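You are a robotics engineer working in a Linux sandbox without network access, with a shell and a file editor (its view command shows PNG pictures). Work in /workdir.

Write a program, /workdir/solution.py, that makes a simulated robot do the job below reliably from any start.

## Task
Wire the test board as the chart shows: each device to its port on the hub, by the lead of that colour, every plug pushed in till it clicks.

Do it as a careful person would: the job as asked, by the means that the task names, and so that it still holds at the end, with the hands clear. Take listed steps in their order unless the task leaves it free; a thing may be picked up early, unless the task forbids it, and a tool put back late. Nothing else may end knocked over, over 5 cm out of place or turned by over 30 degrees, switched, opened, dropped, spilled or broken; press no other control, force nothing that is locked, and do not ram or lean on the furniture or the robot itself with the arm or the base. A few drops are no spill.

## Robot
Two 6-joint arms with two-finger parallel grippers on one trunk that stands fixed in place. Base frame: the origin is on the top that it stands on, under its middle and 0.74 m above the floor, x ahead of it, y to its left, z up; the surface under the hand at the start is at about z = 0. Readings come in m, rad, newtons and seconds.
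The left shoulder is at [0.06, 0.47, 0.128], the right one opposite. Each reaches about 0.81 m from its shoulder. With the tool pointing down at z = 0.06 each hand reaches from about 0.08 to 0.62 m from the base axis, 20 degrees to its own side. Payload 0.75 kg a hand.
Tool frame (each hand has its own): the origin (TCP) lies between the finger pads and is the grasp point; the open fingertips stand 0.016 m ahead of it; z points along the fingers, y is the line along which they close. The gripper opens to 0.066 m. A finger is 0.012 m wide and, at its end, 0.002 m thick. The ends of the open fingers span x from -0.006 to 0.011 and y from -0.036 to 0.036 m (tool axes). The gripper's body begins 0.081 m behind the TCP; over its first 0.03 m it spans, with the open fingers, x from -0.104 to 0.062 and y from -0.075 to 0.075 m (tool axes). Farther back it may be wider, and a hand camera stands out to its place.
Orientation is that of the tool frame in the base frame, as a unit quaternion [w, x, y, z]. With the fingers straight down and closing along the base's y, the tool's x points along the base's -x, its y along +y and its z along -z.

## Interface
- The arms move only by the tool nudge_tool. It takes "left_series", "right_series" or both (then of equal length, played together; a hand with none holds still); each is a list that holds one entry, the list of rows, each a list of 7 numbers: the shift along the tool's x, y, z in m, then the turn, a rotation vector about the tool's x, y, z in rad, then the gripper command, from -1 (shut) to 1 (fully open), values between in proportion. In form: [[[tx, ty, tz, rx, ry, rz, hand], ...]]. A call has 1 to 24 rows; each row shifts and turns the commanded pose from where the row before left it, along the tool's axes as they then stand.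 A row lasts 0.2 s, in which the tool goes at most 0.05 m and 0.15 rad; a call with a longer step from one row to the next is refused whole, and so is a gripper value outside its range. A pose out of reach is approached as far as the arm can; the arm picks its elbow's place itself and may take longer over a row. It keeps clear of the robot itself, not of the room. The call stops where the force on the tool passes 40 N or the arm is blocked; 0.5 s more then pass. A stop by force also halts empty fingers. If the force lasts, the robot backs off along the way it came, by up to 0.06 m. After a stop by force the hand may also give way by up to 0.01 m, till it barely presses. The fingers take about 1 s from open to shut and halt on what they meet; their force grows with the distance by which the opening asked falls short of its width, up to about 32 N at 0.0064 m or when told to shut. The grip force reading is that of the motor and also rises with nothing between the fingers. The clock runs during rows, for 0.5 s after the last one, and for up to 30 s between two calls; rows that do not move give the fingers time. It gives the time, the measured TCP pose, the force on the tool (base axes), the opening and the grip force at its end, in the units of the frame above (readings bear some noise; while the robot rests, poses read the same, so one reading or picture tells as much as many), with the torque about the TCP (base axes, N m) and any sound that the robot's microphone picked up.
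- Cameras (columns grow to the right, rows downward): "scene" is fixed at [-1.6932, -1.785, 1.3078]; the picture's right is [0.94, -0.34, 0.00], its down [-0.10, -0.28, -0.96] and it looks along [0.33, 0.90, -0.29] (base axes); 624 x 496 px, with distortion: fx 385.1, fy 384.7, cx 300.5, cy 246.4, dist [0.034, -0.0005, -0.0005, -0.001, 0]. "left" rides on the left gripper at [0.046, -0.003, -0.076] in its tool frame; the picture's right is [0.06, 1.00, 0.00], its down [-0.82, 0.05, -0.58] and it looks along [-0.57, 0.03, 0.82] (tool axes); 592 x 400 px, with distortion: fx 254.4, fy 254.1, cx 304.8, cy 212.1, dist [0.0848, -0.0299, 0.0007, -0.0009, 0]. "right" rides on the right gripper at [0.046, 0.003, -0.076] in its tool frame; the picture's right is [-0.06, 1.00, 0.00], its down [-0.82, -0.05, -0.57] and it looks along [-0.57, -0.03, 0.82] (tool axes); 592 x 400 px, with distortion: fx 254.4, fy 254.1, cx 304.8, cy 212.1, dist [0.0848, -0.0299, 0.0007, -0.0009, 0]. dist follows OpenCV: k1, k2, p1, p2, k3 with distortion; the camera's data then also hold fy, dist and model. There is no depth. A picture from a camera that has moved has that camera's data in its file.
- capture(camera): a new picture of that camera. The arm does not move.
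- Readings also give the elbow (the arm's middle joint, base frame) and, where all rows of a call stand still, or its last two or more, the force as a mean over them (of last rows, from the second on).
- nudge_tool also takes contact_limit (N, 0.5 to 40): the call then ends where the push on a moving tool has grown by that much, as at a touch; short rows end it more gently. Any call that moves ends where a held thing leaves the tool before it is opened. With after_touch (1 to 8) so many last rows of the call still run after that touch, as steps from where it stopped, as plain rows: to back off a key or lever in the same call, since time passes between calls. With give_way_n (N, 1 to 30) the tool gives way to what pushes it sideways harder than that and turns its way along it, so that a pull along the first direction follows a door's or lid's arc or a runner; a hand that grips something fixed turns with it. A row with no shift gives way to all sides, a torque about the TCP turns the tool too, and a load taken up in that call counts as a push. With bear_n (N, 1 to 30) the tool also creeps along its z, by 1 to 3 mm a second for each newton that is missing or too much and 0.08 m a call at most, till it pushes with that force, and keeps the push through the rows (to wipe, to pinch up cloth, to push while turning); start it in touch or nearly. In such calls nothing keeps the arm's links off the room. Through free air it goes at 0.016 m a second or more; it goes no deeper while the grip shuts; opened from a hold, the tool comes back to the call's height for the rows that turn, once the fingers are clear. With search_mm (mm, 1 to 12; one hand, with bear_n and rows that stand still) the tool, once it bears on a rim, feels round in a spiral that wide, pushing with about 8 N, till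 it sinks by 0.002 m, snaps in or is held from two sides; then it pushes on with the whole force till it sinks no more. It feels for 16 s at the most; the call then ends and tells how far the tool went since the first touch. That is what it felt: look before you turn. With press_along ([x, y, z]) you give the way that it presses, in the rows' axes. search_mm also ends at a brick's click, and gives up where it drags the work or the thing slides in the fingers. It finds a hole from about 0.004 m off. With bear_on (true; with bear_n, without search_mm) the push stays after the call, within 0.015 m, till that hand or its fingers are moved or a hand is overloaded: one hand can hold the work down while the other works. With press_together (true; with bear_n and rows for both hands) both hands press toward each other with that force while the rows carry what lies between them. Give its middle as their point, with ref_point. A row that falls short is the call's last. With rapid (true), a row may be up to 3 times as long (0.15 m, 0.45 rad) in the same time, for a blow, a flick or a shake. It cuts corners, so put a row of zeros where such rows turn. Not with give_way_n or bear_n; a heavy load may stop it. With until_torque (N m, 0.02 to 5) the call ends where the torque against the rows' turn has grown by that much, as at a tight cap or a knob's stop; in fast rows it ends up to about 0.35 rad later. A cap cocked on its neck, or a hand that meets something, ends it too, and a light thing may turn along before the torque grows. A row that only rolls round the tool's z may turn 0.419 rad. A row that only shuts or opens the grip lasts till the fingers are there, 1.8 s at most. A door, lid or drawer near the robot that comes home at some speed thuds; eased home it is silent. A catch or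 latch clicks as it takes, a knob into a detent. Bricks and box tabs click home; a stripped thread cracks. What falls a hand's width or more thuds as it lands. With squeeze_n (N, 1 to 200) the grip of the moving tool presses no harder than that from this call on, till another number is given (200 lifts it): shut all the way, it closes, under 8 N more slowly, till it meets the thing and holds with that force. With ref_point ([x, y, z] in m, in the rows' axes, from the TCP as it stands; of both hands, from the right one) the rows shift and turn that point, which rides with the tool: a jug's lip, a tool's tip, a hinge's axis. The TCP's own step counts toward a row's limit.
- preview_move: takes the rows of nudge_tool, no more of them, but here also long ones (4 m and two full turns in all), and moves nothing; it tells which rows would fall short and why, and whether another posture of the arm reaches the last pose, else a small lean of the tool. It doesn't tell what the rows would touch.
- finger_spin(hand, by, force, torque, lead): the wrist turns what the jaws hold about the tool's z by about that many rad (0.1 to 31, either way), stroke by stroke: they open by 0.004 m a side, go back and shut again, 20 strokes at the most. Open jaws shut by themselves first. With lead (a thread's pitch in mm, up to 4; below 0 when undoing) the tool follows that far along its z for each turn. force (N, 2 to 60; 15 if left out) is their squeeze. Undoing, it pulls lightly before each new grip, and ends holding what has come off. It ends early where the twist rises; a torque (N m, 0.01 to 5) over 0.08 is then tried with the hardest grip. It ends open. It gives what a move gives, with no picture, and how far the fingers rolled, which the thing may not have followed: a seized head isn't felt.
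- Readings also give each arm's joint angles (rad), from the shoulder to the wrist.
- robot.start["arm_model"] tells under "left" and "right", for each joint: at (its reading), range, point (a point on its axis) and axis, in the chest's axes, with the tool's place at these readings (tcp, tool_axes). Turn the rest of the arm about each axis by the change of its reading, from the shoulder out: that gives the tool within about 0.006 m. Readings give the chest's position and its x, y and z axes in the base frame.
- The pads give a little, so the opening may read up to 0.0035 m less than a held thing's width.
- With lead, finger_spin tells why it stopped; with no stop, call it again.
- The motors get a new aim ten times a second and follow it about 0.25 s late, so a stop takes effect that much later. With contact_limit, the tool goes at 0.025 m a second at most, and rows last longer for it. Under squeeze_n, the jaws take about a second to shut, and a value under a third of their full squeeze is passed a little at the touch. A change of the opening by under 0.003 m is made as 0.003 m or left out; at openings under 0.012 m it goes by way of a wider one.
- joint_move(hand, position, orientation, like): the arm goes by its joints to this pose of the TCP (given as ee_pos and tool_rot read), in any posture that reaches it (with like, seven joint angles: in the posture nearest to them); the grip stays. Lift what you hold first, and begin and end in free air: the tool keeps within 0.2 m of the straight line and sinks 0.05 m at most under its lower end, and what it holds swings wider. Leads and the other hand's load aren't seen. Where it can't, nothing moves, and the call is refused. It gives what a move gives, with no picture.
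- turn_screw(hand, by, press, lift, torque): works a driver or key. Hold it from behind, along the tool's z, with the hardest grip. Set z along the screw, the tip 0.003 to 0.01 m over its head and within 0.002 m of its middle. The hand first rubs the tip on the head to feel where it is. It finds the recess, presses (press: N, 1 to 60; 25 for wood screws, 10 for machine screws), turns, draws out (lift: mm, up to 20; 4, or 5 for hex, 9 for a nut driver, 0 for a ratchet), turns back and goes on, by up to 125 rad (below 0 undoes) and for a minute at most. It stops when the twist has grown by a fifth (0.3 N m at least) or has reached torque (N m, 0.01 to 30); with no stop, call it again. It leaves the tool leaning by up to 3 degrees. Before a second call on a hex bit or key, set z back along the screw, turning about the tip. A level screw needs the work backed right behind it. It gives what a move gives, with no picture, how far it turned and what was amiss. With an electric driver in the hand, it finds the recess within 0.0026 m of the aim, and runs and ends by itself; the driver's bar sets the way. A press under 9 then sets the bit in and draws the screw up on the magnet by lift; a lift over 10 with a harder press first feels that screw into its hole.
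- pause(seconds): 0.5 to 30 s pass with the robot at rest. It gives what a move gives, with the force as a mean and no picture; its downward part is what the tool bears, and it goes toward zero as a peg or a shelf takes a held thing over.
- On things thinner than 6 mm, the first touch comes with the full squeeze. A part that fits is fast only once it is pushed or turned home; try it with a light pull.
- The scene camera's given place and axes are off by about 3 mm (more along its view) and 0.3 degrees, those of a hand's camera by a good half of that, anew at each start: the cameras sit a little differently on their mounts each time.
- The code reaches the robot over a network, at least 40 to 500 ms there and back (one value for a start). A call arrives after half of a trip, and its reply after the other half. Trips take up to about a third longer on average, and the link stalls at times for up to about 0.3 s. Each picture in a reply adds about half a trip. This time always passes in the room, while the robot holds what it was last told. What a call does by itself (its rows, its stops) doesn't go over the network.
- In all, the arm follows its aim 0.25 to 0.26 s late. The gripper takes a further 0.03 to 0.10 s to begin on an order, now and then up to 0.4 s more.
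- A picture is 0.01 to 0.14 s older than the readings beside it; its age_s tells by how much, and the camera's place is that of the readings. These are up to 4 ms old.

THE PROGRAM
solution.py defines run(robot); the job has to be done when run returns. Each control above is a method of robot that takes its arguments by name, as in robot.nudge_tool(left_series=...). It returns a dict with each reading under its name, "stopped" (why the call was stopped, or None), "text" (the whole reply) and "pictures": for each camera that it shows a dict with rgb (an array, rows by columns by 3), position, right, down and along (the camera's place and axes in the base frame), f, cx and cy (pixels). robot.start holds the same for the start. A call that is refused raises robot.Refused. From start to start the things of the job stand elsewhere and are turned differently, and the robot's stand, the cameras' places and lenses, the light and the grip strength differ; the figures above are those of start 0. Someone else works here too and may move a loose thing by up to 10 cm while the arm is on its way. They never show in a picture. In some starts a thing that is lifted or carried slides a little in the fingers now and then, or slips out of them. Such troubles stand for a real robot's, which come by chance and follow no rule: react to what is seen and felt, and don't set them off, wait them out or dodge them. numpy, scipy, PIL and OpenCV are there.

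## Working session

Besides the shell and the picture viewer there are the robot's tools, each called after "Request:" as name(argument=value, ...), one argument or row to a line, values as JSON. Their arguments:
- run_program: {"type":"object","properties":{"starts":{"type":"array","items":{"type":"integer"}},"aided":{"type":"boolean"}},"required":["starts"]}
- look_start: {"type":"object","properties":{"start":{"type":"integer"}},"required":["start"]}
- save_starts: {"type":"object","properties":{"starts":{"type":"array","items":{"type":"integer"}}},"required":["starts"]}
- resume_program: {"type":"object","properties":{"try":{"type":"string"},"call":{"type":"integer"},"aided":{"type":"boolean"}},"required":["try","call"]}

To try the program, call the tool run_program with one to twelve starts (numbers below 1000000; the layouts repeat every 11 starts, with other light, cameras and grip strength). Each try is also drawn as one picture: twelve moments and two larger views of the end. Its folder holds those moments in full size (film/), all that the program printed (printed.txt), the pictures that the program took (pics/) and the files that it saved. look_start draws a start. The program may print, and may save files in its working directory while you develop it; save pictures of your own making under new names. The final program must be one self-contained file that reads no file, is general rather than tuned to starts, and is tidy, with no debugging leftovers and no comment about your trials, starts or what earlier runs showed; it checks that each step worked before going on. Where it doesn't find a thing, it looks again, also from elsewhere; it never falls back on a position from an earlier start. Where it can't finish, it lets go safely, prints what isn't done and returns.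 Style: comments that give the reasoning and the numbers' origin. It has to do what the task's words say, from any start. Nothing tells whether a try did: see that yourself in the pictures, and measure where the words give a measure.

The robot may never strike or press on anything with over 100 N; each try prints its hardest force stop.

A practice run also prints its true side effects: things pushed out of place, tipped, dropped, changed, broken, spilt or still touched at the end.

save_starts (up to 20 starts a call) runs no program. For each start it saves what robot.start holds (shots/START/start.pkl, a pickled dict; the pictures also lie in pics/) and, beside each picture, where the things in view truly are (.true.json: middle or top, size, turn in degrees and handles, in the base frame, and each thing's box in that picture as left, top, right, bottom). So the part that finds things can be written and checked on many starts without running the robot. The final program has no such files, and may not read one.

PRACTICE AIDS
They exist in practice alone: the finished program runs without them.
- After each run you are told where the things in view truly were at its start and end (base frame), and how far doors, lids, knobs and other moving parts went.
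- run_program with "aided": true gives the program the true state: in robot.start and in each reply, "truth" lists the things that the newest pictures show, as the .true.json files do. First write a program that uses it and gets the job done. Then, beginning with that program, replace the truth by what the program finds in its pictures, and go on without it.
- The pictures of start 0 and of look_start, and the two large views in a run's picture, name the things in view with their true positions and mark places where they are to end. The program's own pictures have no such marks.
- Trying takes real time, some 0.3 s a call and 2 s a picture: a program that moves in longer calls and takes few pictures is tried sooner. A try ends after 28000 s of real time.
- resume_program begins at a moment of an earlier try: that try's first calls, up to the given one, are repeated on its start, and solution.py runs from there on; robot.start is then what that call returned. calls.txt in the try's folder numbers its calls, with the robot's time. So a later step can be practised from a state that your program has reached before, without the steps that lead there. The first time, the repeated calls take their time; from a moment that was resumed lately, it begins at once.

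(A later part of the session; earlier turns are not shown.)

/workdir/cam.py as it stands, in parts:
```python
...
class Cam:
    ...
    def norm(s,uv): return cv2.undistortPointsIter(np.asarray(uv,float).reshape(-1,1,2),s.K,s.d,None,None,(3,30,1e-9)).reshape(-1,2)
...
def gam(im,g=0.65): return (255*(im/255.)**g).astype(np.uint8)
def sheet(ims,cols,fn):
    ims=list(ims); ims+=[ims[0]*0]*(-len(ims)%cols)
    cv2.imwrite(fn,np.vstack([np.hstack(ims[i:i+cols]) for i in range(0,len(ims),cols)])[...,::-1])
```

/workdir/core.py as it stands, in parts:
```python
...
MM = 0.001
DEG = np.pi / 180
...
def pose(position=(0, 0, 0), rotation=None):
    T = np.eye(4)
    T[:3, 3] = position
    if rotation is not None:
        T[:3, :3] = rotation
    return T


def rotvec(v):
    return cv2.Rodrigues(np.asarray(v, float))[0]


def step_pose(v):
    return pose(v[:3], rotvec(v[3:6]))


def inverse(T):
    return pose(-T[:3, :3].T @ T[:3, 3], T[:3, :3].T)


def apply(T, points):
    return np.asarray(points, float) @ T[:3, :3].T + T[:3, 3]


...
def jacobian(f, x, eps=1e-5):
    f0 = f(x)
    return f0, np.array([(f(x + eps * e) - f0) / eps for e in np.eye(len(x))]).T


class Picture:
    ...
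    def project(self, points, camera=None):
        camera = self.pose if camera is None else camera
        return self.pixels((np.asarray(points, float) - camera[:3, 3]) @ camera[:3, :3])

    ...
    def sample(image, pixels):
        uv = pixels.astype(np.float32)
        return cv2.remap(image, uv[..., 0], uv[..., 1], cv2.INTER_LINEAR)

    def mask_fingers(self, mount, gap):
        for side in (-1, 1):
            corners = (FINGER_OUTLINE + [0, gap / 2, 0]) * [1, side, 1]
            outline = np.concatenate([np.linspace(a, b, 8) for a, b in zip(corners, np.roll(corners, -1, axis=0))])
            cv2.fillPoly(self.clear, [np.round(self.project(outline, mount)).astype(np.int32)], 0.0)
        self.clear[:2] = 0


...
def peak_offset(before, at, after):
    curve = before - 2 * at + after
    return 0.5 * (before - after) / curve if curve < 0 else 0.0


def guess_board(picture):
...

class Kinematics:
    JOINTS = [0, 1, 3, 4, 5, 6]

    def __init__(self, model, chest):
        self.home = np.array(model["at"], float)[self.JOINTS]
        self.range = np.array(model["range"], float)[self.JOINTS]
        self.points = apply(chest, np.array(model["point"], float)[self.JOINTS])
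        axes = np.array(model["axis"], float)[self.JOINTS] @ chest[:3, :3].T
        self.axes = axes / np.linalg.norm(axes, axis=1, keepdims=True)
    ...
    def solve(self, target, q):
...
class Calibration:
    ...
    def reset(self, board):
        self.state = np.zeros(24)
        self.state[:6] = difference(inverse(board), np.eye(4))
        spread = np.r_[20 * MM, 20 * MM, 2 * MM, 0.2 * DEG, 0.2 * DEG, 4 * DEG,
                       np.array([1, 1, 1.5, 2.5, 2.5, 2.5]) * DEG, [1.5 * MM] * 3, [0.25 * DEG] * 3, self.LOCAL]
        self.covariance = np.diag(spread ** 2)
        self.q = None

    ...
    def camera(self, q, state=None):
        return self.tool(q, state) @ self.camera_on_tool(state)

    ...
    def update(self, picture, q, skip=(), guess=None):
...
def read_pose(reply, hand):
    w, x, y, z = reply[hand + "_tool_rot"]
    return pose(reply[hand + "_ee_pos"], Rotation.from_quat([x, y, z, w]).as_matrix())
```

```bash
cd /workdir; python3 - <<'EOF'
s=open('core.py').read()
a=s.index("class Kinematics")
s=s[:a]+'''BODY = np.array([36, 15, 14]) * MM
ROUNDING = 1.8 * MM
BOOT_LENGTH, BOOT_RADIUS = 15 * MM, 4.5 * MM
HUES = {"red": (-20, 18), "orange": (18, 38), "yellow": (38, 64), "blue": (195, 245), "purple": (250, 320)}


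def colour_mask(picture, colour):
    rgb = cv2.GaussianBlur(picture.rgb, (0, 0), 0.6)
    hue, saturation, value = np.moveaxis(cv2.cvtColor(rgb, cv2.COLOR_RGB2HSV), -1, 0)
    table = (hue > 70) & (hue < 140) & (saturation > 0.14) & (value > 40) & (picture.clear > 0)
    green = np.median(rgb[table], axis=0) if table.sum() > 500 else np.array([111.0, 136.0, 97.0])
    if colour == "white":
        redder = rgb[..., 0] / (rgb[..., 1] + 1) > 1.13 * green[0] / green[1]
        mask = redder & (saturation < 0.33) & (value > 0.6 * green[1]) & (rgb[..., 0] < 1.22 * rgb[..., 1])
    else:
        low, high = HUES[colour]
        mask = ((hue - low) % 360 < high - low) & (saturation > (0.3 if low > 180 else 0.45)) & (value > 0.3 * green[1])
    return mask.astype(np.float32)


def body_outline(eye, count=7):
    """Points on the plug's outline as seen from `eye`, and the outward direction at each (plug frame)."""
    core = BODY / 2 - ROUNDING
    points, normals = [], []
    for axis in range(3):
        j, k = (axis + 1) % 3, (axis + 2) % 3
        for sj in (-1, 1):
            for sk in (-1, 1):
                corner, normal = np.zeros(3), np.zeros(3)
                corner[j], corner[k] = sj * core[j], sk * core[k]
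                view = eye - corner
                normal[j], normal[k] = view[k], -view[j]
                normal /= np.linalg.norm(normal)
                normal *= np.sign(normal[j] * sj + normal[k] * sk)
                if min(normal[j] * sj, normal[k] * sk) < 0:
                    continue
                for t in np.linspace(-1, 1, 2 * count if axis == 0 else count):
                    points.append(corner + ROUNDING * normal + np.eye(3)[axis] * t * (core[axis] - 0.5 * MM))
                    normals.append(normal)
    points, normals = np.array(points), np.array(normals)
    rays = (points - eye) / np.linalg.norm(points - eye, axis=1, keepdims=True)
    boot = np.linspace(-BODY[0] / 2, -BODY[0] / 2 - 2 * BOOT_LENGTH, 16)[:, None] * [1, 0, 0] - eye
    distance = np.linalg.norm(np.cross(rays[:, None], boot[None]), axis=2).min(1)
    keep = distance > BOOT_RADIUS + 0.7 * MM
    return points[keep], normals[keep]


def outline_edges(picture, mask, plug, camera, reach):
    points, normals = body_outline(apply(inverse(plug), camera[:3, 3]))
    uv = picture.project(apply(plug, points), camera)
    out = picture.project(apply(plug, points + MM * normals), camera) - uv
    out /= np.linalg.norm(out, axis=1, keepdims=True)
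    offsets = np.arange(-reach - 3, reach + 3.01, 0.25)
    lines = uv[:, None] + offsets[None, :, None] * out[:, None]
    inside = picture.sample(mask, lines)
    clear = picture.sample(picture.clear, lines)
    rgb = np.mean([picture.sample(picture.rgb, lines + s * out[:, None, ::-1] * [1, -1]) for s in (-1, 0, 1)], axis=0)
    found = []
    for i in range(len(points)):
        ends = np.flatnonzero((inside[i, 12:-13] >= 0.5) & (inside[i, 13:-12] < 0.5)) + 12
        if len(ends) == 0:
            continue
        k = ends[np.argmin(np.abs(offsets[ends]))]
        if clear[i, k - 12:k + 12].min() < 1 or inside[i, k - 10:k].mean() < 0.7:
            continue
        contrast = rgb[i, k - 10:k - 7].mean(0) - rgb[i, k + 8:k + 11].mean(0)
        slope = -gaussian_filter1d(rgb[i] @ contrast, 3, order=1)
        k += int(np.argmax(slope[k - 6:k + 7])) - 6
        found.append((points[i], uv[i] + out[i] * (offsets[k] + 0.25 * np.clip(peak_offset(*slope[k - 1:k + 2]), -1, 1)), out[i]))
    return found, len(points)


def fit_plug(picture, mask, expected, spread, camera, reaches=(6, 3, 2), start=None):
    v = np.zeros(6) if start is None else np.array(start, float)
    information = np.diag(1 / np.asarray(spread) ** 2)
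    share = 0.0
    for reach in reaches:
        found, total = outline_edges(picture, mask, expected @ step_pose(v), camera, reach)
        if len(found) < 8:
            return expected @ step_pose(v), 0.0
        points, seen, normals = (np.array(column) for column in zip(*found))
        misses = lambda w: ((picture.project(apply(expected @ step_pose(w), points), camera) - seen) * normals).sum(1) / 0.6
        for tolerance in (2 * reach, reach, 1.5):
            r, J = jacobian(misses, v)
            weight = 1 / (1 + (r / tolerance) ** 2)
            v = v - np.linalg.solve(information + J.T @ (J * weight[:, None]), J.T @ (weight * r) + information @ v)
        share = np.sum(np.abs(misses(v)) < 2) / total
    picture.debug = (points, seen, normals, misses(v) * 0.6)
    return expected @ step_pose(v), share


LYING = np.r_[20 * MM, 20 * MM, 0.5 * MM, 1.0 * DEG, 1.0 * DEG, 30 * DEG]


def find_plugs(picture, colour):
    mask = colour_mask(picture, colour)
    eye, cell, level = picture.pose[:3, 3], MM, BODY[2] / 2
    xs = np.arange(max(eye[0] - 0.15, -0.6), min(eye[0] + 0.4, 0.0), cell)
    ys = np.arange(eye[1] - 0.35, eye[1] + 0.35, cell)
    if len(xs) < 20:
        return []
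    pixels = picture.project(np.stack(np.broadcast_arrays(xs[:, None], ys[None], level), -1))
    plan = picture.sample(mask * picture.clear, pixels)
    thick = cv2.morphologyEx((plan > 0.5).astype(np.uint8), cv2.MORPH_OPEN, cv2.getStructuringElement(cv2.MORPH_ELLIPSE, (11, 11)))
    count, _, stats, middles = cv2.connectedComponentsWithStats(thick)
    plugs = []
    for area, (j, i) in zip(stats[1:, cv2.CC_STAT_AREA], middles[1:]):
        if not 300 < area < 3000:
            continue
        middle = np.array([xs[0] + i * cell, ys[0] + j * cell, level])
        i0, j0 = max(int(i) - 45, 0), max(int(j) - 45, 0)
        window = plan[i0:int(i) + 46, j0:int(j) + 46]
        best = (0, None)
        for yaw in np.arange(0, 360, 8) * DEG:
            for ahead in (0, 3 * MM):
                plug = pose(middle, rotvec([0, 0, yaw])) @ pose([ahead, 0, 0])
                drawn = np.zeros_like(window)
                for part in PLUG_PARTS:
                    p = apply(plug, part)
                    p = eye + (p - eye) * ((level - eye[2]) / (p[:, 2:] - eye[2]))
                    corners = ((p[:, 1::-1] - [ys[j0], xs[i0]]) / cell * 4).astype(np.int32)
                    cv2.fillConvexPoly(drawn, cv2.convexHull(corners), 1.0, shift=2)
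                overlap = (drawn * window).sum() / np.maximum(drawn, window).sum()
                if overlap > best[0]:
                    best = (overlap, plug)
        plug, share = fit_plug(picture, mask, best[1], LYING, picture.pose)
        if share > 0.4:
            plugs.append((plug, share, best[0]))
    return plugs


def box_corners(x0, x1, width, height):
    return np.array([(x, y * width / 2, z * height / 2) for x in (x0, x1) for y in (-1, 1) for z in (-1, 1)])


PLUG_PARTS = [box_corners(-17.5 * MM, 17.5 * MM, 14 * MM, 13 * MM), box_corners(-32 * MM, -18 * MM, 6.5 * MM, 6.5 * MM),
              box_corners(-45 * MM, -32 * MM, 3.5 * MM, 3.5 * MM)]


'''+s[a:]
open('core.py','w').write(s)
EOF
cat > t4.py <<'EOF'
import pickle,warnings,time; warnings.simplefilter('ignore')
import core
from core import *
from cam import sheet,gam
from scipy.optimize import least_squares
np.set_printoptions(precision=2, suppress=True, linewidth=170)
D=pickle.load(open('runs/005_start0/log.pkl','rb'));L=D['log'];st=D['start']
ims=[];obs=[]
for h in ('left','right'):
    K=Kinematics(st['arm_model'][h],pose(st['chest position']))
    mount=inverse(read_pose(st,h))@Picture(st['pictures'][h]).reading
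    cal=Calibration(K,mount); first=True
    I=[i for i,e in enumerate(L) if e['hand']==h]
    for i in [I[19]]+I:
        e=L[i];p=Picture(e['pic']); p.mask_fingers(mount,e['last'][h+'_finger_gap'])
        q=K.solve(p.reading@inverse(mount),np.array(e['last'][h+'_joint angles'])[K.JOINTS]);G=None
        if first: s,B,G=guess_board(p); cal.reset(B); first=False
        u=cal.update(p,q,guess=G)
        im=gam(e['pic']['rgb']); t=time.time()
        for c in list(HUES)+['white']:
            m=colour_mask(p,c)
            for T,sh,ov in find_plugs(p,c):
                if T[0,3]>-.02: continue
                f,_=outline_edges(p,m,T,p.pose,2)
                for x in f: cv2.circle(im,tuple(np.int32(x[1].round())),1,(255,0,255),-1)
                if sh>.6: obs.append((c,i,T,sh,ov,p,f))
        ims.append(im[:250])
print(time.time()-t)
G={}
for o in obs: G.setdefault((o[0],round(o[2][1,3]/.031)),[]).append(o)
for k,v in sorted(G.items()):
    a=np.array([np.r_[o[2][:3,3]*1000,np.degrees(np.arctan2(o[2][1,0],o[2][0,0])),o[3],o[4]] for o in v]); print(k,len(v),np.median(a,0),a.std(0))
sheet([ims[i] for i in (1,7,11,14,37,42,47,49)],2,'v/a.png')
# dims
keys=[k for k in G if len(G[k])>3]
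def res(v):
    r=[]
    for n,k in enumerate(keys):
        T0=G[k][0][2]; T=pose([T0[0,3]+v[6+3*n],T0[1,3]+v[7+3*n],.007+v[4]],rotvec([0,0,np.arctan2(T0[1,0],T0[0,0])+v[8+3*n]]))
        for o in G[k]:
            if np.linalg.norm(o[5].pose[:3,3]-T[:3,3])>.2 or o[2][0,0]*T0[0,0]<0: continue
            P,U,N=(np.array(c) for c in zip(*o[6])); core_=BODY/2-ROUNDING; c=np.clip(P,-core_,core_); nn=(P-c)/ROUNDING
            P2=c*(core_+v[:3]/2-v[3])/core_+nn*(ROUNDING+v[3])
            r.append(((o[5].project(apply(T,P2))-U)*N).sum(1))
    return np.concatenate(r)
r=least_squares(res,np.zeros(6+3*len(keys)),loss='cauchy',f_scale=.5,x_scale=.001); print(r.x[:5]*1000,np.median(np.abs(r.fun)))
EOF
time python3 t4.py
```

```text
0.20926666259765625
('blue', 3) 1 [-57.8  107.96   6.72  -2.47   0.68   0.72] [0. 0. 0. 0. 0. 0.]
('blue', 4) 9 [-58.47 108.87   6.83  -6.99   0.75   0.75] [0.22 0.49 0.11 1.85 0.03 0.03]
('blue', 5) 2 [-50.89 169.55   6.86  -3.02   0.67   0.74] [0.47 0.77 0.12 4.88 0.03 0.01]
('blue', 6) 1 [-51.16 170.91   6.84  -7.     0.75   0.7 ] [0. 0. 0. 0. 0. 0.]
('orange', -12) 1 [-108.39 -385.      6.79  -29.77    0.66    0.78] [0. 0. 0. 0. 0. 0.]
('orange', -11) 3 [ -86.89 -326.93    6.88  -25.59    0.73    0.73] [0.42 0.56 0.01 3.79 0.04 0.04]
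('purple', -3) 1 [-158.52  -95.05    6.87  -26.88    0.67    0.63] [0. 0. 0. 0. 0. 0.]
('purple', -1) 6 [-130.98  -39.56    6.84  -25.65    0.72    0.67] [0.37 0.14 0.06 1.16 0.03 0.04]
('red', 10) 9 [-48.73 297.23   6.81  -1.49   0.75   0.74] [0.24 0.35 0.1  1.88 0.04 0.03]
('red', 12) 6 [-47.16 359.28   6.77  -1.53   0.76   0.73] [2.97 0.24 0.17 1.03 0.04 0.03]
('white', -4) 7 [ -50.84 -133.06    6.9    12.67    0.75    0.76] [0.2  0.16 0.04 2.08 0.05 0.02]
('white', -2) 6 [-64.32 -72.43   6.88  12.31   0.73   0.72] [0.22 0.48 0.09 3.18 0.05 0.01]
('yellow', 4) 3 [-156.38  134.76    6.86   11.67    0.73    0.75] [0.11 0.73 0.13 1.65 0.02 0.02]
[-1.2  -0.08 -0.07  0.04  0.08] 0.12313500328911936
real	0m39.273s
user	0m35.739s
sys	0m5.032s
```

View /workdir/v/a.png

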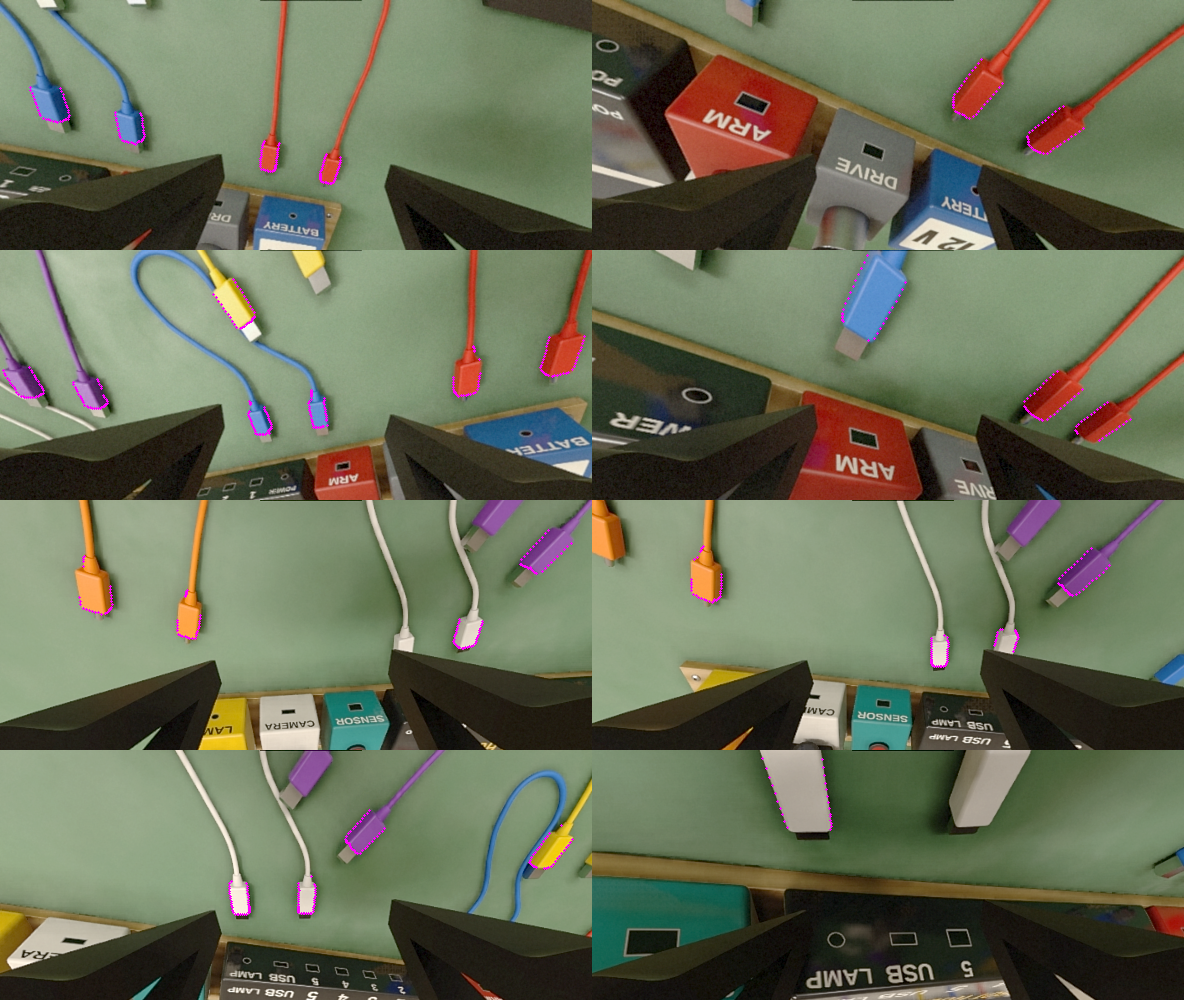

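```bash
cd /workdir && ls && cat core.py
```

```text
__pycache__
ba2.pkl
ba2.py
bposes.pkl
cal.pkl
cam.py
core.py
dev.py
f1.py
f2.py
geo.py
k1.py
k2.py
k3.py
kin.py
ortho.png
ortho.py
pics
plane.pkl
runs
sfm.pkl
sfm.py
sfm_tr.py
shots
solution.py
start0
t1.py
t2.py
t3.py
t4.py
tracks.pkl
v
import numpy as np
import cv2
from scipy.spatial.transform import Rotation
from scipy.ndimage import gaussian_filter1d

MM = 0.001
DEG = np.pi / 180

SOCKET_Z = 40 * MM
# name: (y, shape, grey level of the face around it relative to the socket's rim)
SOCKETS = {
    "battery": (330 * MM, "round", 0.45), "drive": (252 * MM, "block", 0.6), "arm": (182 * MM, "block", 0.45),
    "POWER": (119 * MM, "round", 0.12), "1": (85 * MM, "block", 0.12), "2": (51 * MM, "block", 0.12),
    "3": (17 * MM, "block", 0.12), "4": (-17 * MM, "block", 0.12), "5": (-51 * MM, "block", 0.12),
    "USB": (-85 * MM, "flat", 0.12), "LAMP": (-119 * MM, "round", 0.12),
    "sensor": (-182 * MM, "block", 0.45), "camera": (-252 * MM, "flat", 1.3), "lamp": (-324 * MM, "round", 0.9),
}
MOUTH = {"block": (13.0 * MM, 8.9 * MM), "flat": (13.0 * MM, 5.4 * MM), "round": (6.1 * MM, 6.1 * MM)}
RIM = 0.9 * MM
PLANK_EDGE = np.array([4.5, 0.5]) * MM
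# y from, y to, colour
BOXES = [(0.296, 0.364, (25, 65, 125)), (0.224, 0.280, (90, 88, 85)), (0.154, 0.210, (150, 25, 15)),
         (-0.140, 0.140, (35, 32, 27)), (-0.210, -0.154, (20, 100, 90)), (-0.280, -0.224, (180, 168, 150)),
         (-0.354, -0.294, (185, 140, 10))]
FINGER_OUTLINE = np.array([(9, 0, 16), (-2, 0, 16), (-10, 0, -50), (-10, 0, -66), (10, 80, -66), (21, 80, -40), (21, 21, -40)]) * MM
PLANK_RGB = (100, 75, 35)
TABLE_RGB = np.array([75.0, 100.0, 62.0])


def pose(position=(0, 0, 0), rotation=None):
    T = np.eye(4)
    T[:3, 3] = position
    if rotation is not None:
        T[:3, :3] = rotation
    return T


def rotvec(v):
    return cv2.Rodrigues(np.asarray(v, float))[0]


def step_pose(v):
    return pose(v[:3], rotvec(v[3:6]))


def inverse(T):
    return pose(-T[:3, :3].T @ T[:3, 3], T[:3, :3].T)


def apply(T, points):
    return np.asarray(points, float) @ T[:3, :3].T + T[:3, 3]


def difference(A, B):
    """Shift and turn that lead from pose B to pose A, in the axes that both are given in."""
    return np.r_[A[:3, 3] - B[:3, 3], Rotation.from_matrix(A[:3, :3] @ B[:3, :3].T).as_rotvec()]


def nearest_rotation(M):
    u, _, vt = np.linalg.svd(np.asarray(M, float))
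    return u @ vt


def hand_down(position, lean=0.0, yaw=0.0):
    return pose(position, rotvec([0, 0, yaw]) @ rotvec([0, -lean, 0]) @ np.diag([-1.0, 1.0, -1.0]))


def jacobian(f, x, eps=1e-5):
    f0 = f(x)
    return f0, np.array([(f(x + eps * e) - f0) / eps for e in np.eye(len(x))]).T


class Picture:
    def __init__(self, data):
        self.rgb = np.asarray(data["rgb"]).astype(np.float32)
        self.grey = self.rgb.mean(axis=2)
        self.focal = np.array([data["f"], data.get("fy", data["f"])], float)
        self.centre = np.array([data["cx"], data["cy"]], float)
        self.dist = np.array(data.get("dist", np.zeros(5)), float)
        self.reading = pose(data["position"], nearest_rotation(np.array([data["right"], data["down"], data["along"]]).T))
        self.pose = self.reading
        self.clear = np.ones(self.grey.shape, np.float32)

    def project(self, points, camera=None):
        camera = self.pose if camera is None else camera
        return self.pixels((np.asarray(points, float) - camera[:3, 3]) @ camera[:3, :3])

    def pixels(self, c):
        depth = np.maximum(c[..., 2], 1e-4)
        x, y = c[..., 0] / depth, c[..., 1] / depth
        r2 = np.minimum(x * x + y * y, 2.5)
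        k1, k2, p1, p2, k3 = self.dist.tolist()
        k = 1 + r2 * (k1 + r2 * (k2 + r2 * k3))
        xy = np.clip(x * y, -2, 2)
        u = x * k + 2 * p1 * xy + p2 * (r2 + 2 * np.minimum(x * x, r2))
        v = y * k + 2 * p2 * xy + p1 * (r2 + 2 * np.minimum(y * y, r2))
        return np.clip(np.stack([u, v], -1) * self.focal + self.centre, -5000, 5000)

    @staticmethod
    def sample(image, pixels):
        uv = pixels.astype(np.float32)
        return cv2.remap(image, uv[..., 0], uv[..., 1], cv2.INTER_LINEAR)

    def mask_fingers(self, mount, gap):
        for side in (-1, 1):
            corners = (FINGER_OUTLINE + [0, gap / 2, 0]) * [1, side, 1]
            outline = np.concatenate([np.linspace(a, b, 8) for a, b in zip(corners, np.roll(corners, -1, axis=0))])
            cv2.fillPoly(self.clear, [np.round(self.project(outline, mount)).astype(np.int32)], 0.0)
        self.clear[:2] = 0


def face_grid(y, z):
    return np.stack(np.broadcast_arrays(0.0, y[None, :], z[:, None]), -1)


def peak_offset(before, at, after):
    curve = before - 2 * at + after
    return 0.5 * (before - after) / curve if curve < 0 else 0.0


def guess_board(picture):
    points, colours = [], []
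    for y0, y1, rgb in BOXES:
        for y in np.linspace(y0 + 0.007, y1 - 0.007, int((y1 - y0) / 0.03) + 2):
            points += [(0, y, 0.022), (0, y, 0.046), (0.006, y, 0.065), (0.004, y, 0.006), (-0.01, y, 0)]
            colours += [rgb, rgb, rgb, PLANK_RGB, TABLE_RGB]
    points, wanted = np.array(points, np.float32), np.log(np.array(colours, np.float32) + 15)
    image = np.log(balanced(picture) + 15)
    eye, axes = picture.reading[:3, 3], picture.reading[:3, :3]

    def poses(v):
        boards = Rotation.from_rotvec(v[:, 2:3] * [0, 0, 1]).as_matrix()
        turns = boards.transpose(0, 2, 1) @ Rotation.from_rotvec(v[:, 3:6]).as_matrix() @ axes
        return np.einsum("nji,nj->ni", boards, eye - v[:, [0, 1, 6]]), turns

    def score(v):
        places, turns = poses(v)
        uv = picture.pixels((points - places[:, None].astype(np.float32)) @ turns.astype(np.float32))
        off = picture.sample(image, uv) - wanted
        light = off.mean(-1)
        miss = ((off - light[..., None]) ** 2).sum(-1) / 0.3 ** 2 + light ** 2 / 0.6 ** 2
        fit = ((np.exp(-miss / 2) - 0.3) * picture.sample(picture.clear, uv)).sum(1)
        return fit - 0.5 * ((v[:, 3:] / errors) ** 2).sum(1)

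    errors = np.r_[[3 * DEG] * 3, 6 * MM]
    random = np.random.default_rng(0)
    v = np.c_[random.uniform([0.15, -0.25, -20 * DEG], [0.7, 0.25, 20 * DEG], (30000, 3)),
              random.normal(0, errors, (30000, 4))]
    for k in range(14):
        scores = score(v)
        best = v[np.argsort(-scores)[:max(20, int(400 * 0.75 ** k))]]
        a, b, c = (best[random.integers(len(best), size=2500)] for _ in range(3))
        jitter = random.normal(0, np.r_[10 * MM, 10 * MM, 1.5 * DEG, errors / 3], a.shape) * 0.82 ** k
        v = np.r_[best, a + jitter + (b - c) * random.choice([0, 0.5], (2500, 1))]
    places, turns = poses(v[:1])
    return scores.max(), pose([v[0, 0], v[0, 1], 0], rotvec([0, 0, v[0, 2]])), pose(places[0], turns[0])


def balanced(picture):
    r, g, b = np.moveaxis(picture.rgb, -1, 0)
    table = (g > 1.1 * r) & (g > 1.25 * b) & (g < 2.2 * r) & (g > 30) & (picture.clear > 0)
    if table.sum() < 500:
        return picture.rgb
    return (picture.rgb * TABLE_RGB / np.median(picture.rgb[table], axis=0)).astype(np.float32)


def socket_pattern(shape, level, cell, blur):
    half = np.array(MOUTH[shape]) / 2
    ny, nz = np.ceil((half + RIM + 2 * MM) / cell).astype(int)
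    y, z = np.abs(np.arange(-ny, ny + 1) * cell)[None], np.abs(np.arange(-nz, nz + 1) * cell)[:, None]
    outside = np.hypot(y, z) - half[0] if shape == "round" else np.maximum(y - half[0], z - half[1])
    ramp = lambda d: np.clip(d / cell + 0.5, 0, 1)
    pattern = 0.06 + 0.94 * ramp(outside) + (level - 1) * ramp(outside - RIM)
    return cv2.GaussianBlur(pattern.astype(np.float32), (0, 0), blur[0] / cell, sigmaY=blur[1] / cell)


def find_sockets(picture, reach, skip=()):
    found = []
    cell = 0.3 * MM
    for name, (y, shape, level) in SOCKETS.items():
        centre = np.array([0, y, SOCKET_Z])
        uv = picture.project([centre, centre + [0, MM, 0], centre + [0, 0, MM]])
        scale = np.linalg.norm(uv[1:] - uv[0], axis=1) / MM
        if name in skip or scale.min() < 0.4 / MM or picture.sample(picture.clear, uv[None, :1])[0, 0] < 1:
            continue
        pattern = socket_pattern(shape, level, cell, 0.8 / scale)
        n = int(reach / cell) + 1
        nz, ny = np.array(pattern.shape) // 2 + n
        pixels = picture.project(face_grid(y + np.arange(-ny, ny + 1) * cell, SOCKET_Z + np.arange(-nz, nz + 1) * cell))
        patch = picture.sample(picture.grey, pixels)
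        sharp = lambda a: a - 0.8 * cv2.GaussianBlur(a, (0, 0), 2 * MM / cell, borderType=cv2.BORDER_REPLICATE)
        match = cv2.matchTemplate(sharp(patch), sharp(pattern), cv2.TM_CCOEFF_NORMED)
        i, j = np.unravel_index(np.argmax(match), match.shape)
        if not (0 < i < 2 * n and 0 < j < 2 * n) or match[i, j] < 0.65:
            continue
        dz = (i - n + peak_offset(*match[i - 1:i + 2, j])) * cell
        dy = (j - n + peak_offset(*match[i, j - 1:j + 2])) * cell
        found.append((name, centre, picture.project(centre + [0, dy, dz]), match[i, j]))
    return found


def find_plank_edge(picture, reach):
    found = []
    cell = 0.25 * MM
    offsets = np.arange(-reach - 3 * MM, reach + 3 * MM, cell)
    for y in np.arange(-0.36, 0.361, 0.024):
        point = np.array([PLANK_EDGE[0], y, PLANK_EDGE[1]])
        pixels = picture.project(point + face_grid(np.linspace(-8 * MM, 8 * MM, 12), offsets))
        if picture.sample(picture.clear, pixels).min() < 1:
            continue
        rgb = np.median(picture.sample(picture.rgb, pixels), axis=1)
        scale = np.linalg.norm(pixels[-1, 0] - pixels[0, 0]) / len(offsets)
        slope = gaussian_filter1d(rgb[:, 0] - rgb[:, 1], 1.0 / scale, order=1)
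        k = int(np.argmax(slope))
        n = int(3 * MM / cell)
        if not n <= k < len(slope) - n:
            continue
        table, wood = rgb[k - n], rgb[k + n]
        if not (table[1] > 1.05 * table[0] and 1.05 * wood[1] < wood[0] < 1.6 * wood[1] and wood[1] > 1.2 * wood[2]):
            continue
        seen = point + [0, 0, offsets[k] + cell * peak_offset(*slope[k - 1:k + 2])]
        a, b = picture.project([seen, seen + [0, MM, 0]])
        along = (b - a) / np.linalg.norm(b - a)
        found.append((point, a, np.array([-along[1], along[0]])))
    return found


BODY = np.array([36, 15, 14]) * MM
ROUNDING = 1.8 * MM
BOOT_LENGTH, BOOT_RADIUS = 15 * MM, 4.5 * MM
HUES = {"red": (-20, 18), "orange": (18, 38), "yellow": (38, 64), "blue": (195, 245), "purple": (250, 320)}


def colour_mask(picture, colour):
    rgb = cv2.GaussianBlur(picture.rgb, (0, 0), 0.6)
    hue, saturation, value = np.moveaxis(cv2.cvtColor(rgb, cv2.COLOR_RGB2HSV), -1, 0)
    table = (hue > 70) & (hue < 140) & (saturation > 0.14) & (value > 40) & (picture.clear > 0)
    green = np.median(rgb[table], axis=0) if table.sum() > 500 else np.array([111.0, 136.0, 97.0])
    if colour == "white":
        redder = rgb[..., 0] / (rgb[..., 1] + 1) > 1.13 * green[0] / green[1]
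        mask = redder & (saturation < 0.33) & (value > 0.6 * green[1]) & (rgb[..., 0] < 1.22 * rgb[..., 1])
    else:
        low, high = HUES[colour]
        mask = ((hue - low) % 360 < high - low) & (saturation > (0.3 if low > 180 else 0.45)) & (value > 0.3 * green[1])
    return mask.astype(np.float32)


def body_outline(eye, count=7):
    """Points on the plug's outline as seen from `eye`, and the outward direction at each (plug frame)."""
    core = BODY / 2 - ROUNDING
    points, normals = [], []
    for axis in range(3):
        j, k = (axis + 1) % 3, (axis + 2) % 3
        for sj in (-1, 1):
            for sk in (-1, 1):
                corner, normal = np.zeros(3), np.zeros(3)
                corner[j], corner[k] = sj * core[j], sk * core[k]
                view = eye - corner
                normal[j], normal[k] = view[k], -view[j]
                normal /= np.linalg.norm(normal)
                normal *= np.sign(normal[j] * sj + normal[k] * sk)
                if min(normal[j] * sj, normal[k] * sk) < 0:
                    continue
                for t in np.linspace(-1, 1, 2 * count if axis == 0 else count):
                    points.append(corner + ROUNDING * normal + np.eye(3)[axis] * t * (core[axis] - 0.5 * MM))
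                    normals.append(normal)
    points, normals = np.array(points), np.array(normals)
    rays = (points - eye) / np.linalg.norm(points - eye, axis=1, keepdims=True)
    boot = np.linspace(-BODY[0] / 2, -BODY[0] / 2 - 2 * BOOT_LENGTH, 16)[:, None] * [1, 0, 0] - eye
    distance = np.linalg.norm(np.cross(rays[:, None], boot[None]), axis=2).min(1)
    keep = distance > BOOT_RADIUS + 0.7 * MM
    return points[keep], normals[keep]


def outline_edges(picture, mask, plug, camera, reach):
    points, normals = body_outline(apply(inverse(plug), camera[:3, 3]))
    uv = picture.project(apply(plug, points), camera)
    out = picture.project(apply(plug, points + MM * normals), camera) - uv
    out /= np.linalg.norm(out, axis=1, keepdims=True)
    offsets = np.arange(-reach - 3, reach + 3.01, 0.25)
    lines = uv[:, None] + offsets[None, :, None] * out[:, None]
    inside = picture.sample(mask, lines)
    clear = picture.sample(picture.clear, lines)
    rgb = np.mean([picture.sample(picture.rgb, lines + s * out[:, None, ::-1] * [1, -1]) for s in (-1, 0, 1)], axis=0)
    found = []
    for i in range(len(points)):
        ends = np.flatnonzero((inside[i, 12:-13] >= 0.5) & (inside[i, 13:-12] < 0.5)) + 12
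        if len(ends) == 0:
            continue
        k = ends[np.argmin(np.abs(offsets[ends]))]
        if clear[i, k - 12:k + 12].min() < 1 or inside[i, k - 10:k].mean() < 0.7:
            continue
        contrast = rgb[i, k - 10:k - 7].mean(0) - rgb[i, k + 8:k + 11].mean(0)
        slope = -gaussian_filter1d(rgb[i] @ contrast, 3, order=1)
        k += int(np.argmax(slope[k - 6:k + 7])) - 6
        found.append((points[i], uv[i] + out[i] * (offsets[k] + 0.25 * np.clip(peak_offset(*slope[k - 1:k + 2]), -1, 1)), out[i]))
    return found, len(points)


def fit_plug(picture, mask, expected, spread, camera, reaches=(6, 3, 2), start=None):
    v = np.zeros(6) if start is None else np.array(start, float)
    information = np.diag(1 / np.asarray(spread) ** 2)
    share = 0.0
    for reach in reaches:
        found, total = outline_edges(picture, mask, expected @ step_pose(v), camera, reach)
        if len(found) < 8:
            return expected @ step_pose(v), 0.0
        points, seen, normals = (np.array(column) for column in zip(*found))
        misses = lambda w: ((picture.project(apply(expected @ step_pose(w), points), camera) - seen) * normals).sum(1) / 0.6
        for tolerance in (2 * reach, reach, 1.5):
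            r, J = jacobian(misses, v)
            weight = 1 / (1 + (r / tolerance) ** 2)
            v = v - np.linalg.solve(information + J.T @ (J * weight[:, None]), J.T @ (weight * r) + information @ v)
        share = np.sum(np.abs(misses(v)) < 2) / total
    picture.debug = (points, seen, normals, misses(v) * 0.6)
    return expected @ step_pose(v), share


LYING = np.r_[20 * MM, 20 * MM, 0.5 * MM, 1.0 * DEG, 1.0 * DEG, 30 * DEG]


def find_plugs(picture, colour):
    mask = colour_mask(picture, colour)
    eye, cell, level = picture.pose[:3, 3], MM, BODY[2] / 2
    xs = np.arange(max(eye[0] - 0.15, -0.6), min(eye[0] + 0.4, 0.0), cell)
    ys = np.arange(eye[1] - 0.35, eye[1] + 0.35, cell)
    if len(xs) < 20:
        return []
    pixels = picture.project(np.stack(np.broadcast_arrays(xs[:, None], ys[None], level), -1))
    plan = picture.sample(mask * picture.clear, pixels)
    thick = cv2.morphologyEx((plan > 0.5).astype(np.uint8), cv2.MORPH_OPEN, cv2.getStructuringElement(cv2.MORPH_ELLIPSE, (11, 11)))
    count, _, stats, middles = cv2.connectedComponentsWithStats(thick)
    plugs = []
    for area, (j, i) in zip(stats[1:, cv2.CC_STAT_AREA], middles[1:]):
        if not 300 < area < 3000:
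            continue
        middle = np.array([xs[0] + i * cell, ys[0] + j * cell, level])
        i0, j0 = max(int(i) - 45, 0), max(int(j) - 45, 0)
        window = plan[i0:int(i) + 46, j0:int(j) + 46]
        best = (0, None)
        for yaw in np.arange(0, 360, 8) * DEG:
            for ahead in (0, 3 * MM):
                plug = pose(middle, rotvec([0, 0, yaw])) @ pose([ahead, 0, 0])
                drawn = np.zeros_like(window)
                for part in PLUG_PARTS:
                    p = apply(plug, part)
                    p = eye + (p - eye) * ((level - eye[2]) / (p[:, 2:] - eye[2]))
                    corners = ((p[:, 1::-1] - [ys[j0], xs[i0]]) / cell * 4).astype(np.int32)
                    cv2.fillConvexPoly(drawn, cv2.convexHull(corners), 1.0, shift=2)
                overlap = (drawn * window).sum() / np.maximum(drawn, window).sum()
                if overlap > best[0]:
                    best = (overlap, plug)
        plug, share = fit_plug(picture, mask, best[1], LYING, picture.pose)
        if share > 0.4:
            plugs.append((plug, share, best[0]))
    return plugs


def box_corners(x0, x1, width, height):
    return np.array([(x, y * width / 2, z * height / 2) for x in (x0, x1) for y in (-1, 1) for z in (-1, 1)])


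PLUG_PARTS = [box_corners(-17.5 * MM, 17.5 * MM, 14 * MM, 13 * MM), box_corners(-32 * MM, -18 * MM, 6.5 * MM, 6.5 * MM),
              box_corners(-45 * MM, -32 * MM, 3.5 * MM, 3.5 * MM)]


class Kinematics:
    JOINTS = [0, 1, 3, 4, 5, 6]

    def __init__(self, model, chest):
        self.home = np.array(model["at"], float)[self.JOINTS]
        self.range = np.array(model["range"], float)[self.JOINTS]
        self.points = apply(chest, np.array(model["point"], float)[self.JOINTS])
        axes = np.array(model["axis"], float)[self.JOINTS] @ chest[:3, :3].T
        self.axes = axes / np.linalg.norm(axes, axis=1, keepdims=True)
        self.tool = chest @ pose(model["tcp"], nearest_rotation(np.array(model["tool_axes"]).T))

    def forward(self, q, with_jacobian=False):
        T, axes, points = np.eye(4), [], []
        for axis, point, angle in zip(self.axes, self.points, q - self.home):
            axes.append(T[:3, :3] @ axis)
            points.append(apply(T, point))
            R = rotvec(axis * angle)
            T = T @ pose(point - R @ point, R)
        T = T @ self.tool
        if not with_jacobian:
            return T
        return T, np.vstack([np.cross(axes, T[:3, 3] - np.array(points)).T, np.array(axes).T])

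    def solve(self, target, q):
        q = np.array(q, float)
        for _ in range(60):
            T, J = self.forward(q, True)
            error = difference(target, T)
            if np.abs(error).max() < 1e-7:
                break
            change = np.linalg.solve(J.T @ J + 1e-6 * np.eye(6), J.T @ error)
            q += change * min(1.0, 0.3 / np.abs(change).max())
        return q


class Calibration:
    LOCAL = np.r_[[0.35 * MM] * 3, [0.1 * DEG] * 3]

    def __init__(self, kinematics, mount):
        self.kinematics, self.mount = kinematics, mount
        self.reset(np.eye(4))

    def reset(self, board):
        self.state = np.zeros(24)
        self.state[:6] = difference(inverse(board), np.eye(4))
        spread = np.r_[20 * MM, 20 * MM, 2 * MM, 0.2 * DEG, 0.2 * DEG, 4 * DEG,
                       np.array([1, 1, 1.5, 2.5, 2.5, 2.5]) * DEG, [1.5 * MM] * 3, [0.25 * DEG] * 3, self.LOCAL]
        self.covariance = np.diag(spread ** 2)
        self.q = None

    def tool(self, q, state=None):
        s = self.state if state is None else state
        return step_pose(s[:6]) @ self.kinematics.forward(q + s[6:12]) @ step_pose(s[18:])

    def camera_on_tool(self, state=None):
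        return self.mount @ step_pose((self.state if state is None else state)[12:18])

    def camera(self, q, state=None):
        return self.tool(q, state) @ self.camera_on_tool(state)

    def joints_for(self, target, q):
        s = self.state
        return self.kinematics.solve(inverse(step_pose(s[:6])) @ target @ inverse(step_pose(s[18:])), q + s[6:12]) - s[6:12]

    def moved_to(self, q):
        if self.q is not None:
            keep = 0.9 * np.exp(-np.linalg.norm(q - self.q) / 0.4)
            fade = np.r_[np.ones(18), [keep] * 6]
            self.state = self.state * fade
            self.covariance = self.covariance * np.outer(fade, fade)
            self.covariance[18:, 18:] += np.diag(self.LOCAL ** 2) * (1 - keep ** 2)
        self.q = q

    def update(self, picture, q, skip=(), guess=None):
        self.moved_to(q)
        prior, information = self.state.copy(), np.linalg.inv(self.covariance)
        state, covariance, used = prior.copy(), self.covariance, []
        for _ in range(0 if guess is None else 3):
            r, J = jacobian(lambda s: difference(self.camera(q, s), guess) / MM, state)
            state = state - np.linalg.solve(information + J.T @ J, J.T @ r + information @ (state - prior))
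        for _ in range(4):
            picture.pose = self.camera(q, state)
            ahead = np.array([0, np.clip(picture.pose[1, 3], -0.33, 0.33), SOCKET_Z])
            on_camera = apply(inverse(picture.pose), ahead)
            _, J = jacobian(lambda s: apply(self.camera(q, s), on_camera), state)
            reach = np.clip(4 * np.sqrt(np.trace(J @ covariance @ J.T)), 3 * MM, 14 * MM)
            sockets, edge = find_sockets(picture, reach, skip), find_plank_edge(picture, min(reach, 9 * MM))
            if len(sockets) + len(edge) == 0:
                break
            points = np.array([s[1] for s in sockets for _ in (0, 1)] + [e[0] for e in edge])
            seen = np.array([s[2] for s in sockets for _ in (0, 1)] + [e[1] for e in edge])
            normals = np.array([n for _ in sockets for n in ((1, 0), (0, 1))] + [e[2] for e in edge], float)
            noise = np.r_[[0.2 + 2 * max(0, 0.9 - s[3]) for s in sockets for _ in (0, 1)], [0.7] * len(edge)]
            misses = lambda s: ((picture.project(points, self.camera(q, s)) - seen) * normals).sum(1) / noise
            for tolerance in (30, 10, 5, 3, 2, 2):
                r, J = jacobian(misses, state)
                size = np.abs(r)
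                size[:2 * len(sockets)] = np.repeat(np.hypot(*r[:2 * len(sockets)].reshape(-1, 2).T), 2)
                weight = 1 / (1 + (size / tolerance) ** 2) ** 2
                covariance = np.linalg.inv(information + J.T @ (J * weight[:, None]))
                state = state - covariance @ (J.T @ (weight * r) + information @ (state - prior))
            used = [s[0] for s, w in zip(sockets, weight[::2]) if w > 0.15]
            self.debug = (sockets, edge, r * noise, weight)
            if reach < 5 * MM:
                break
        self.state, self.covariance = state, covariance
        picture.pose = self.camera(q)
        return used


def read_pose(reply, hand):
    w, x, y, z = reply[hand + "_tool_rot"]
    return pose(reply[hand + "_ee_pos"], Rotation.from_quat([x, y, z, w]).as_matrix())
```

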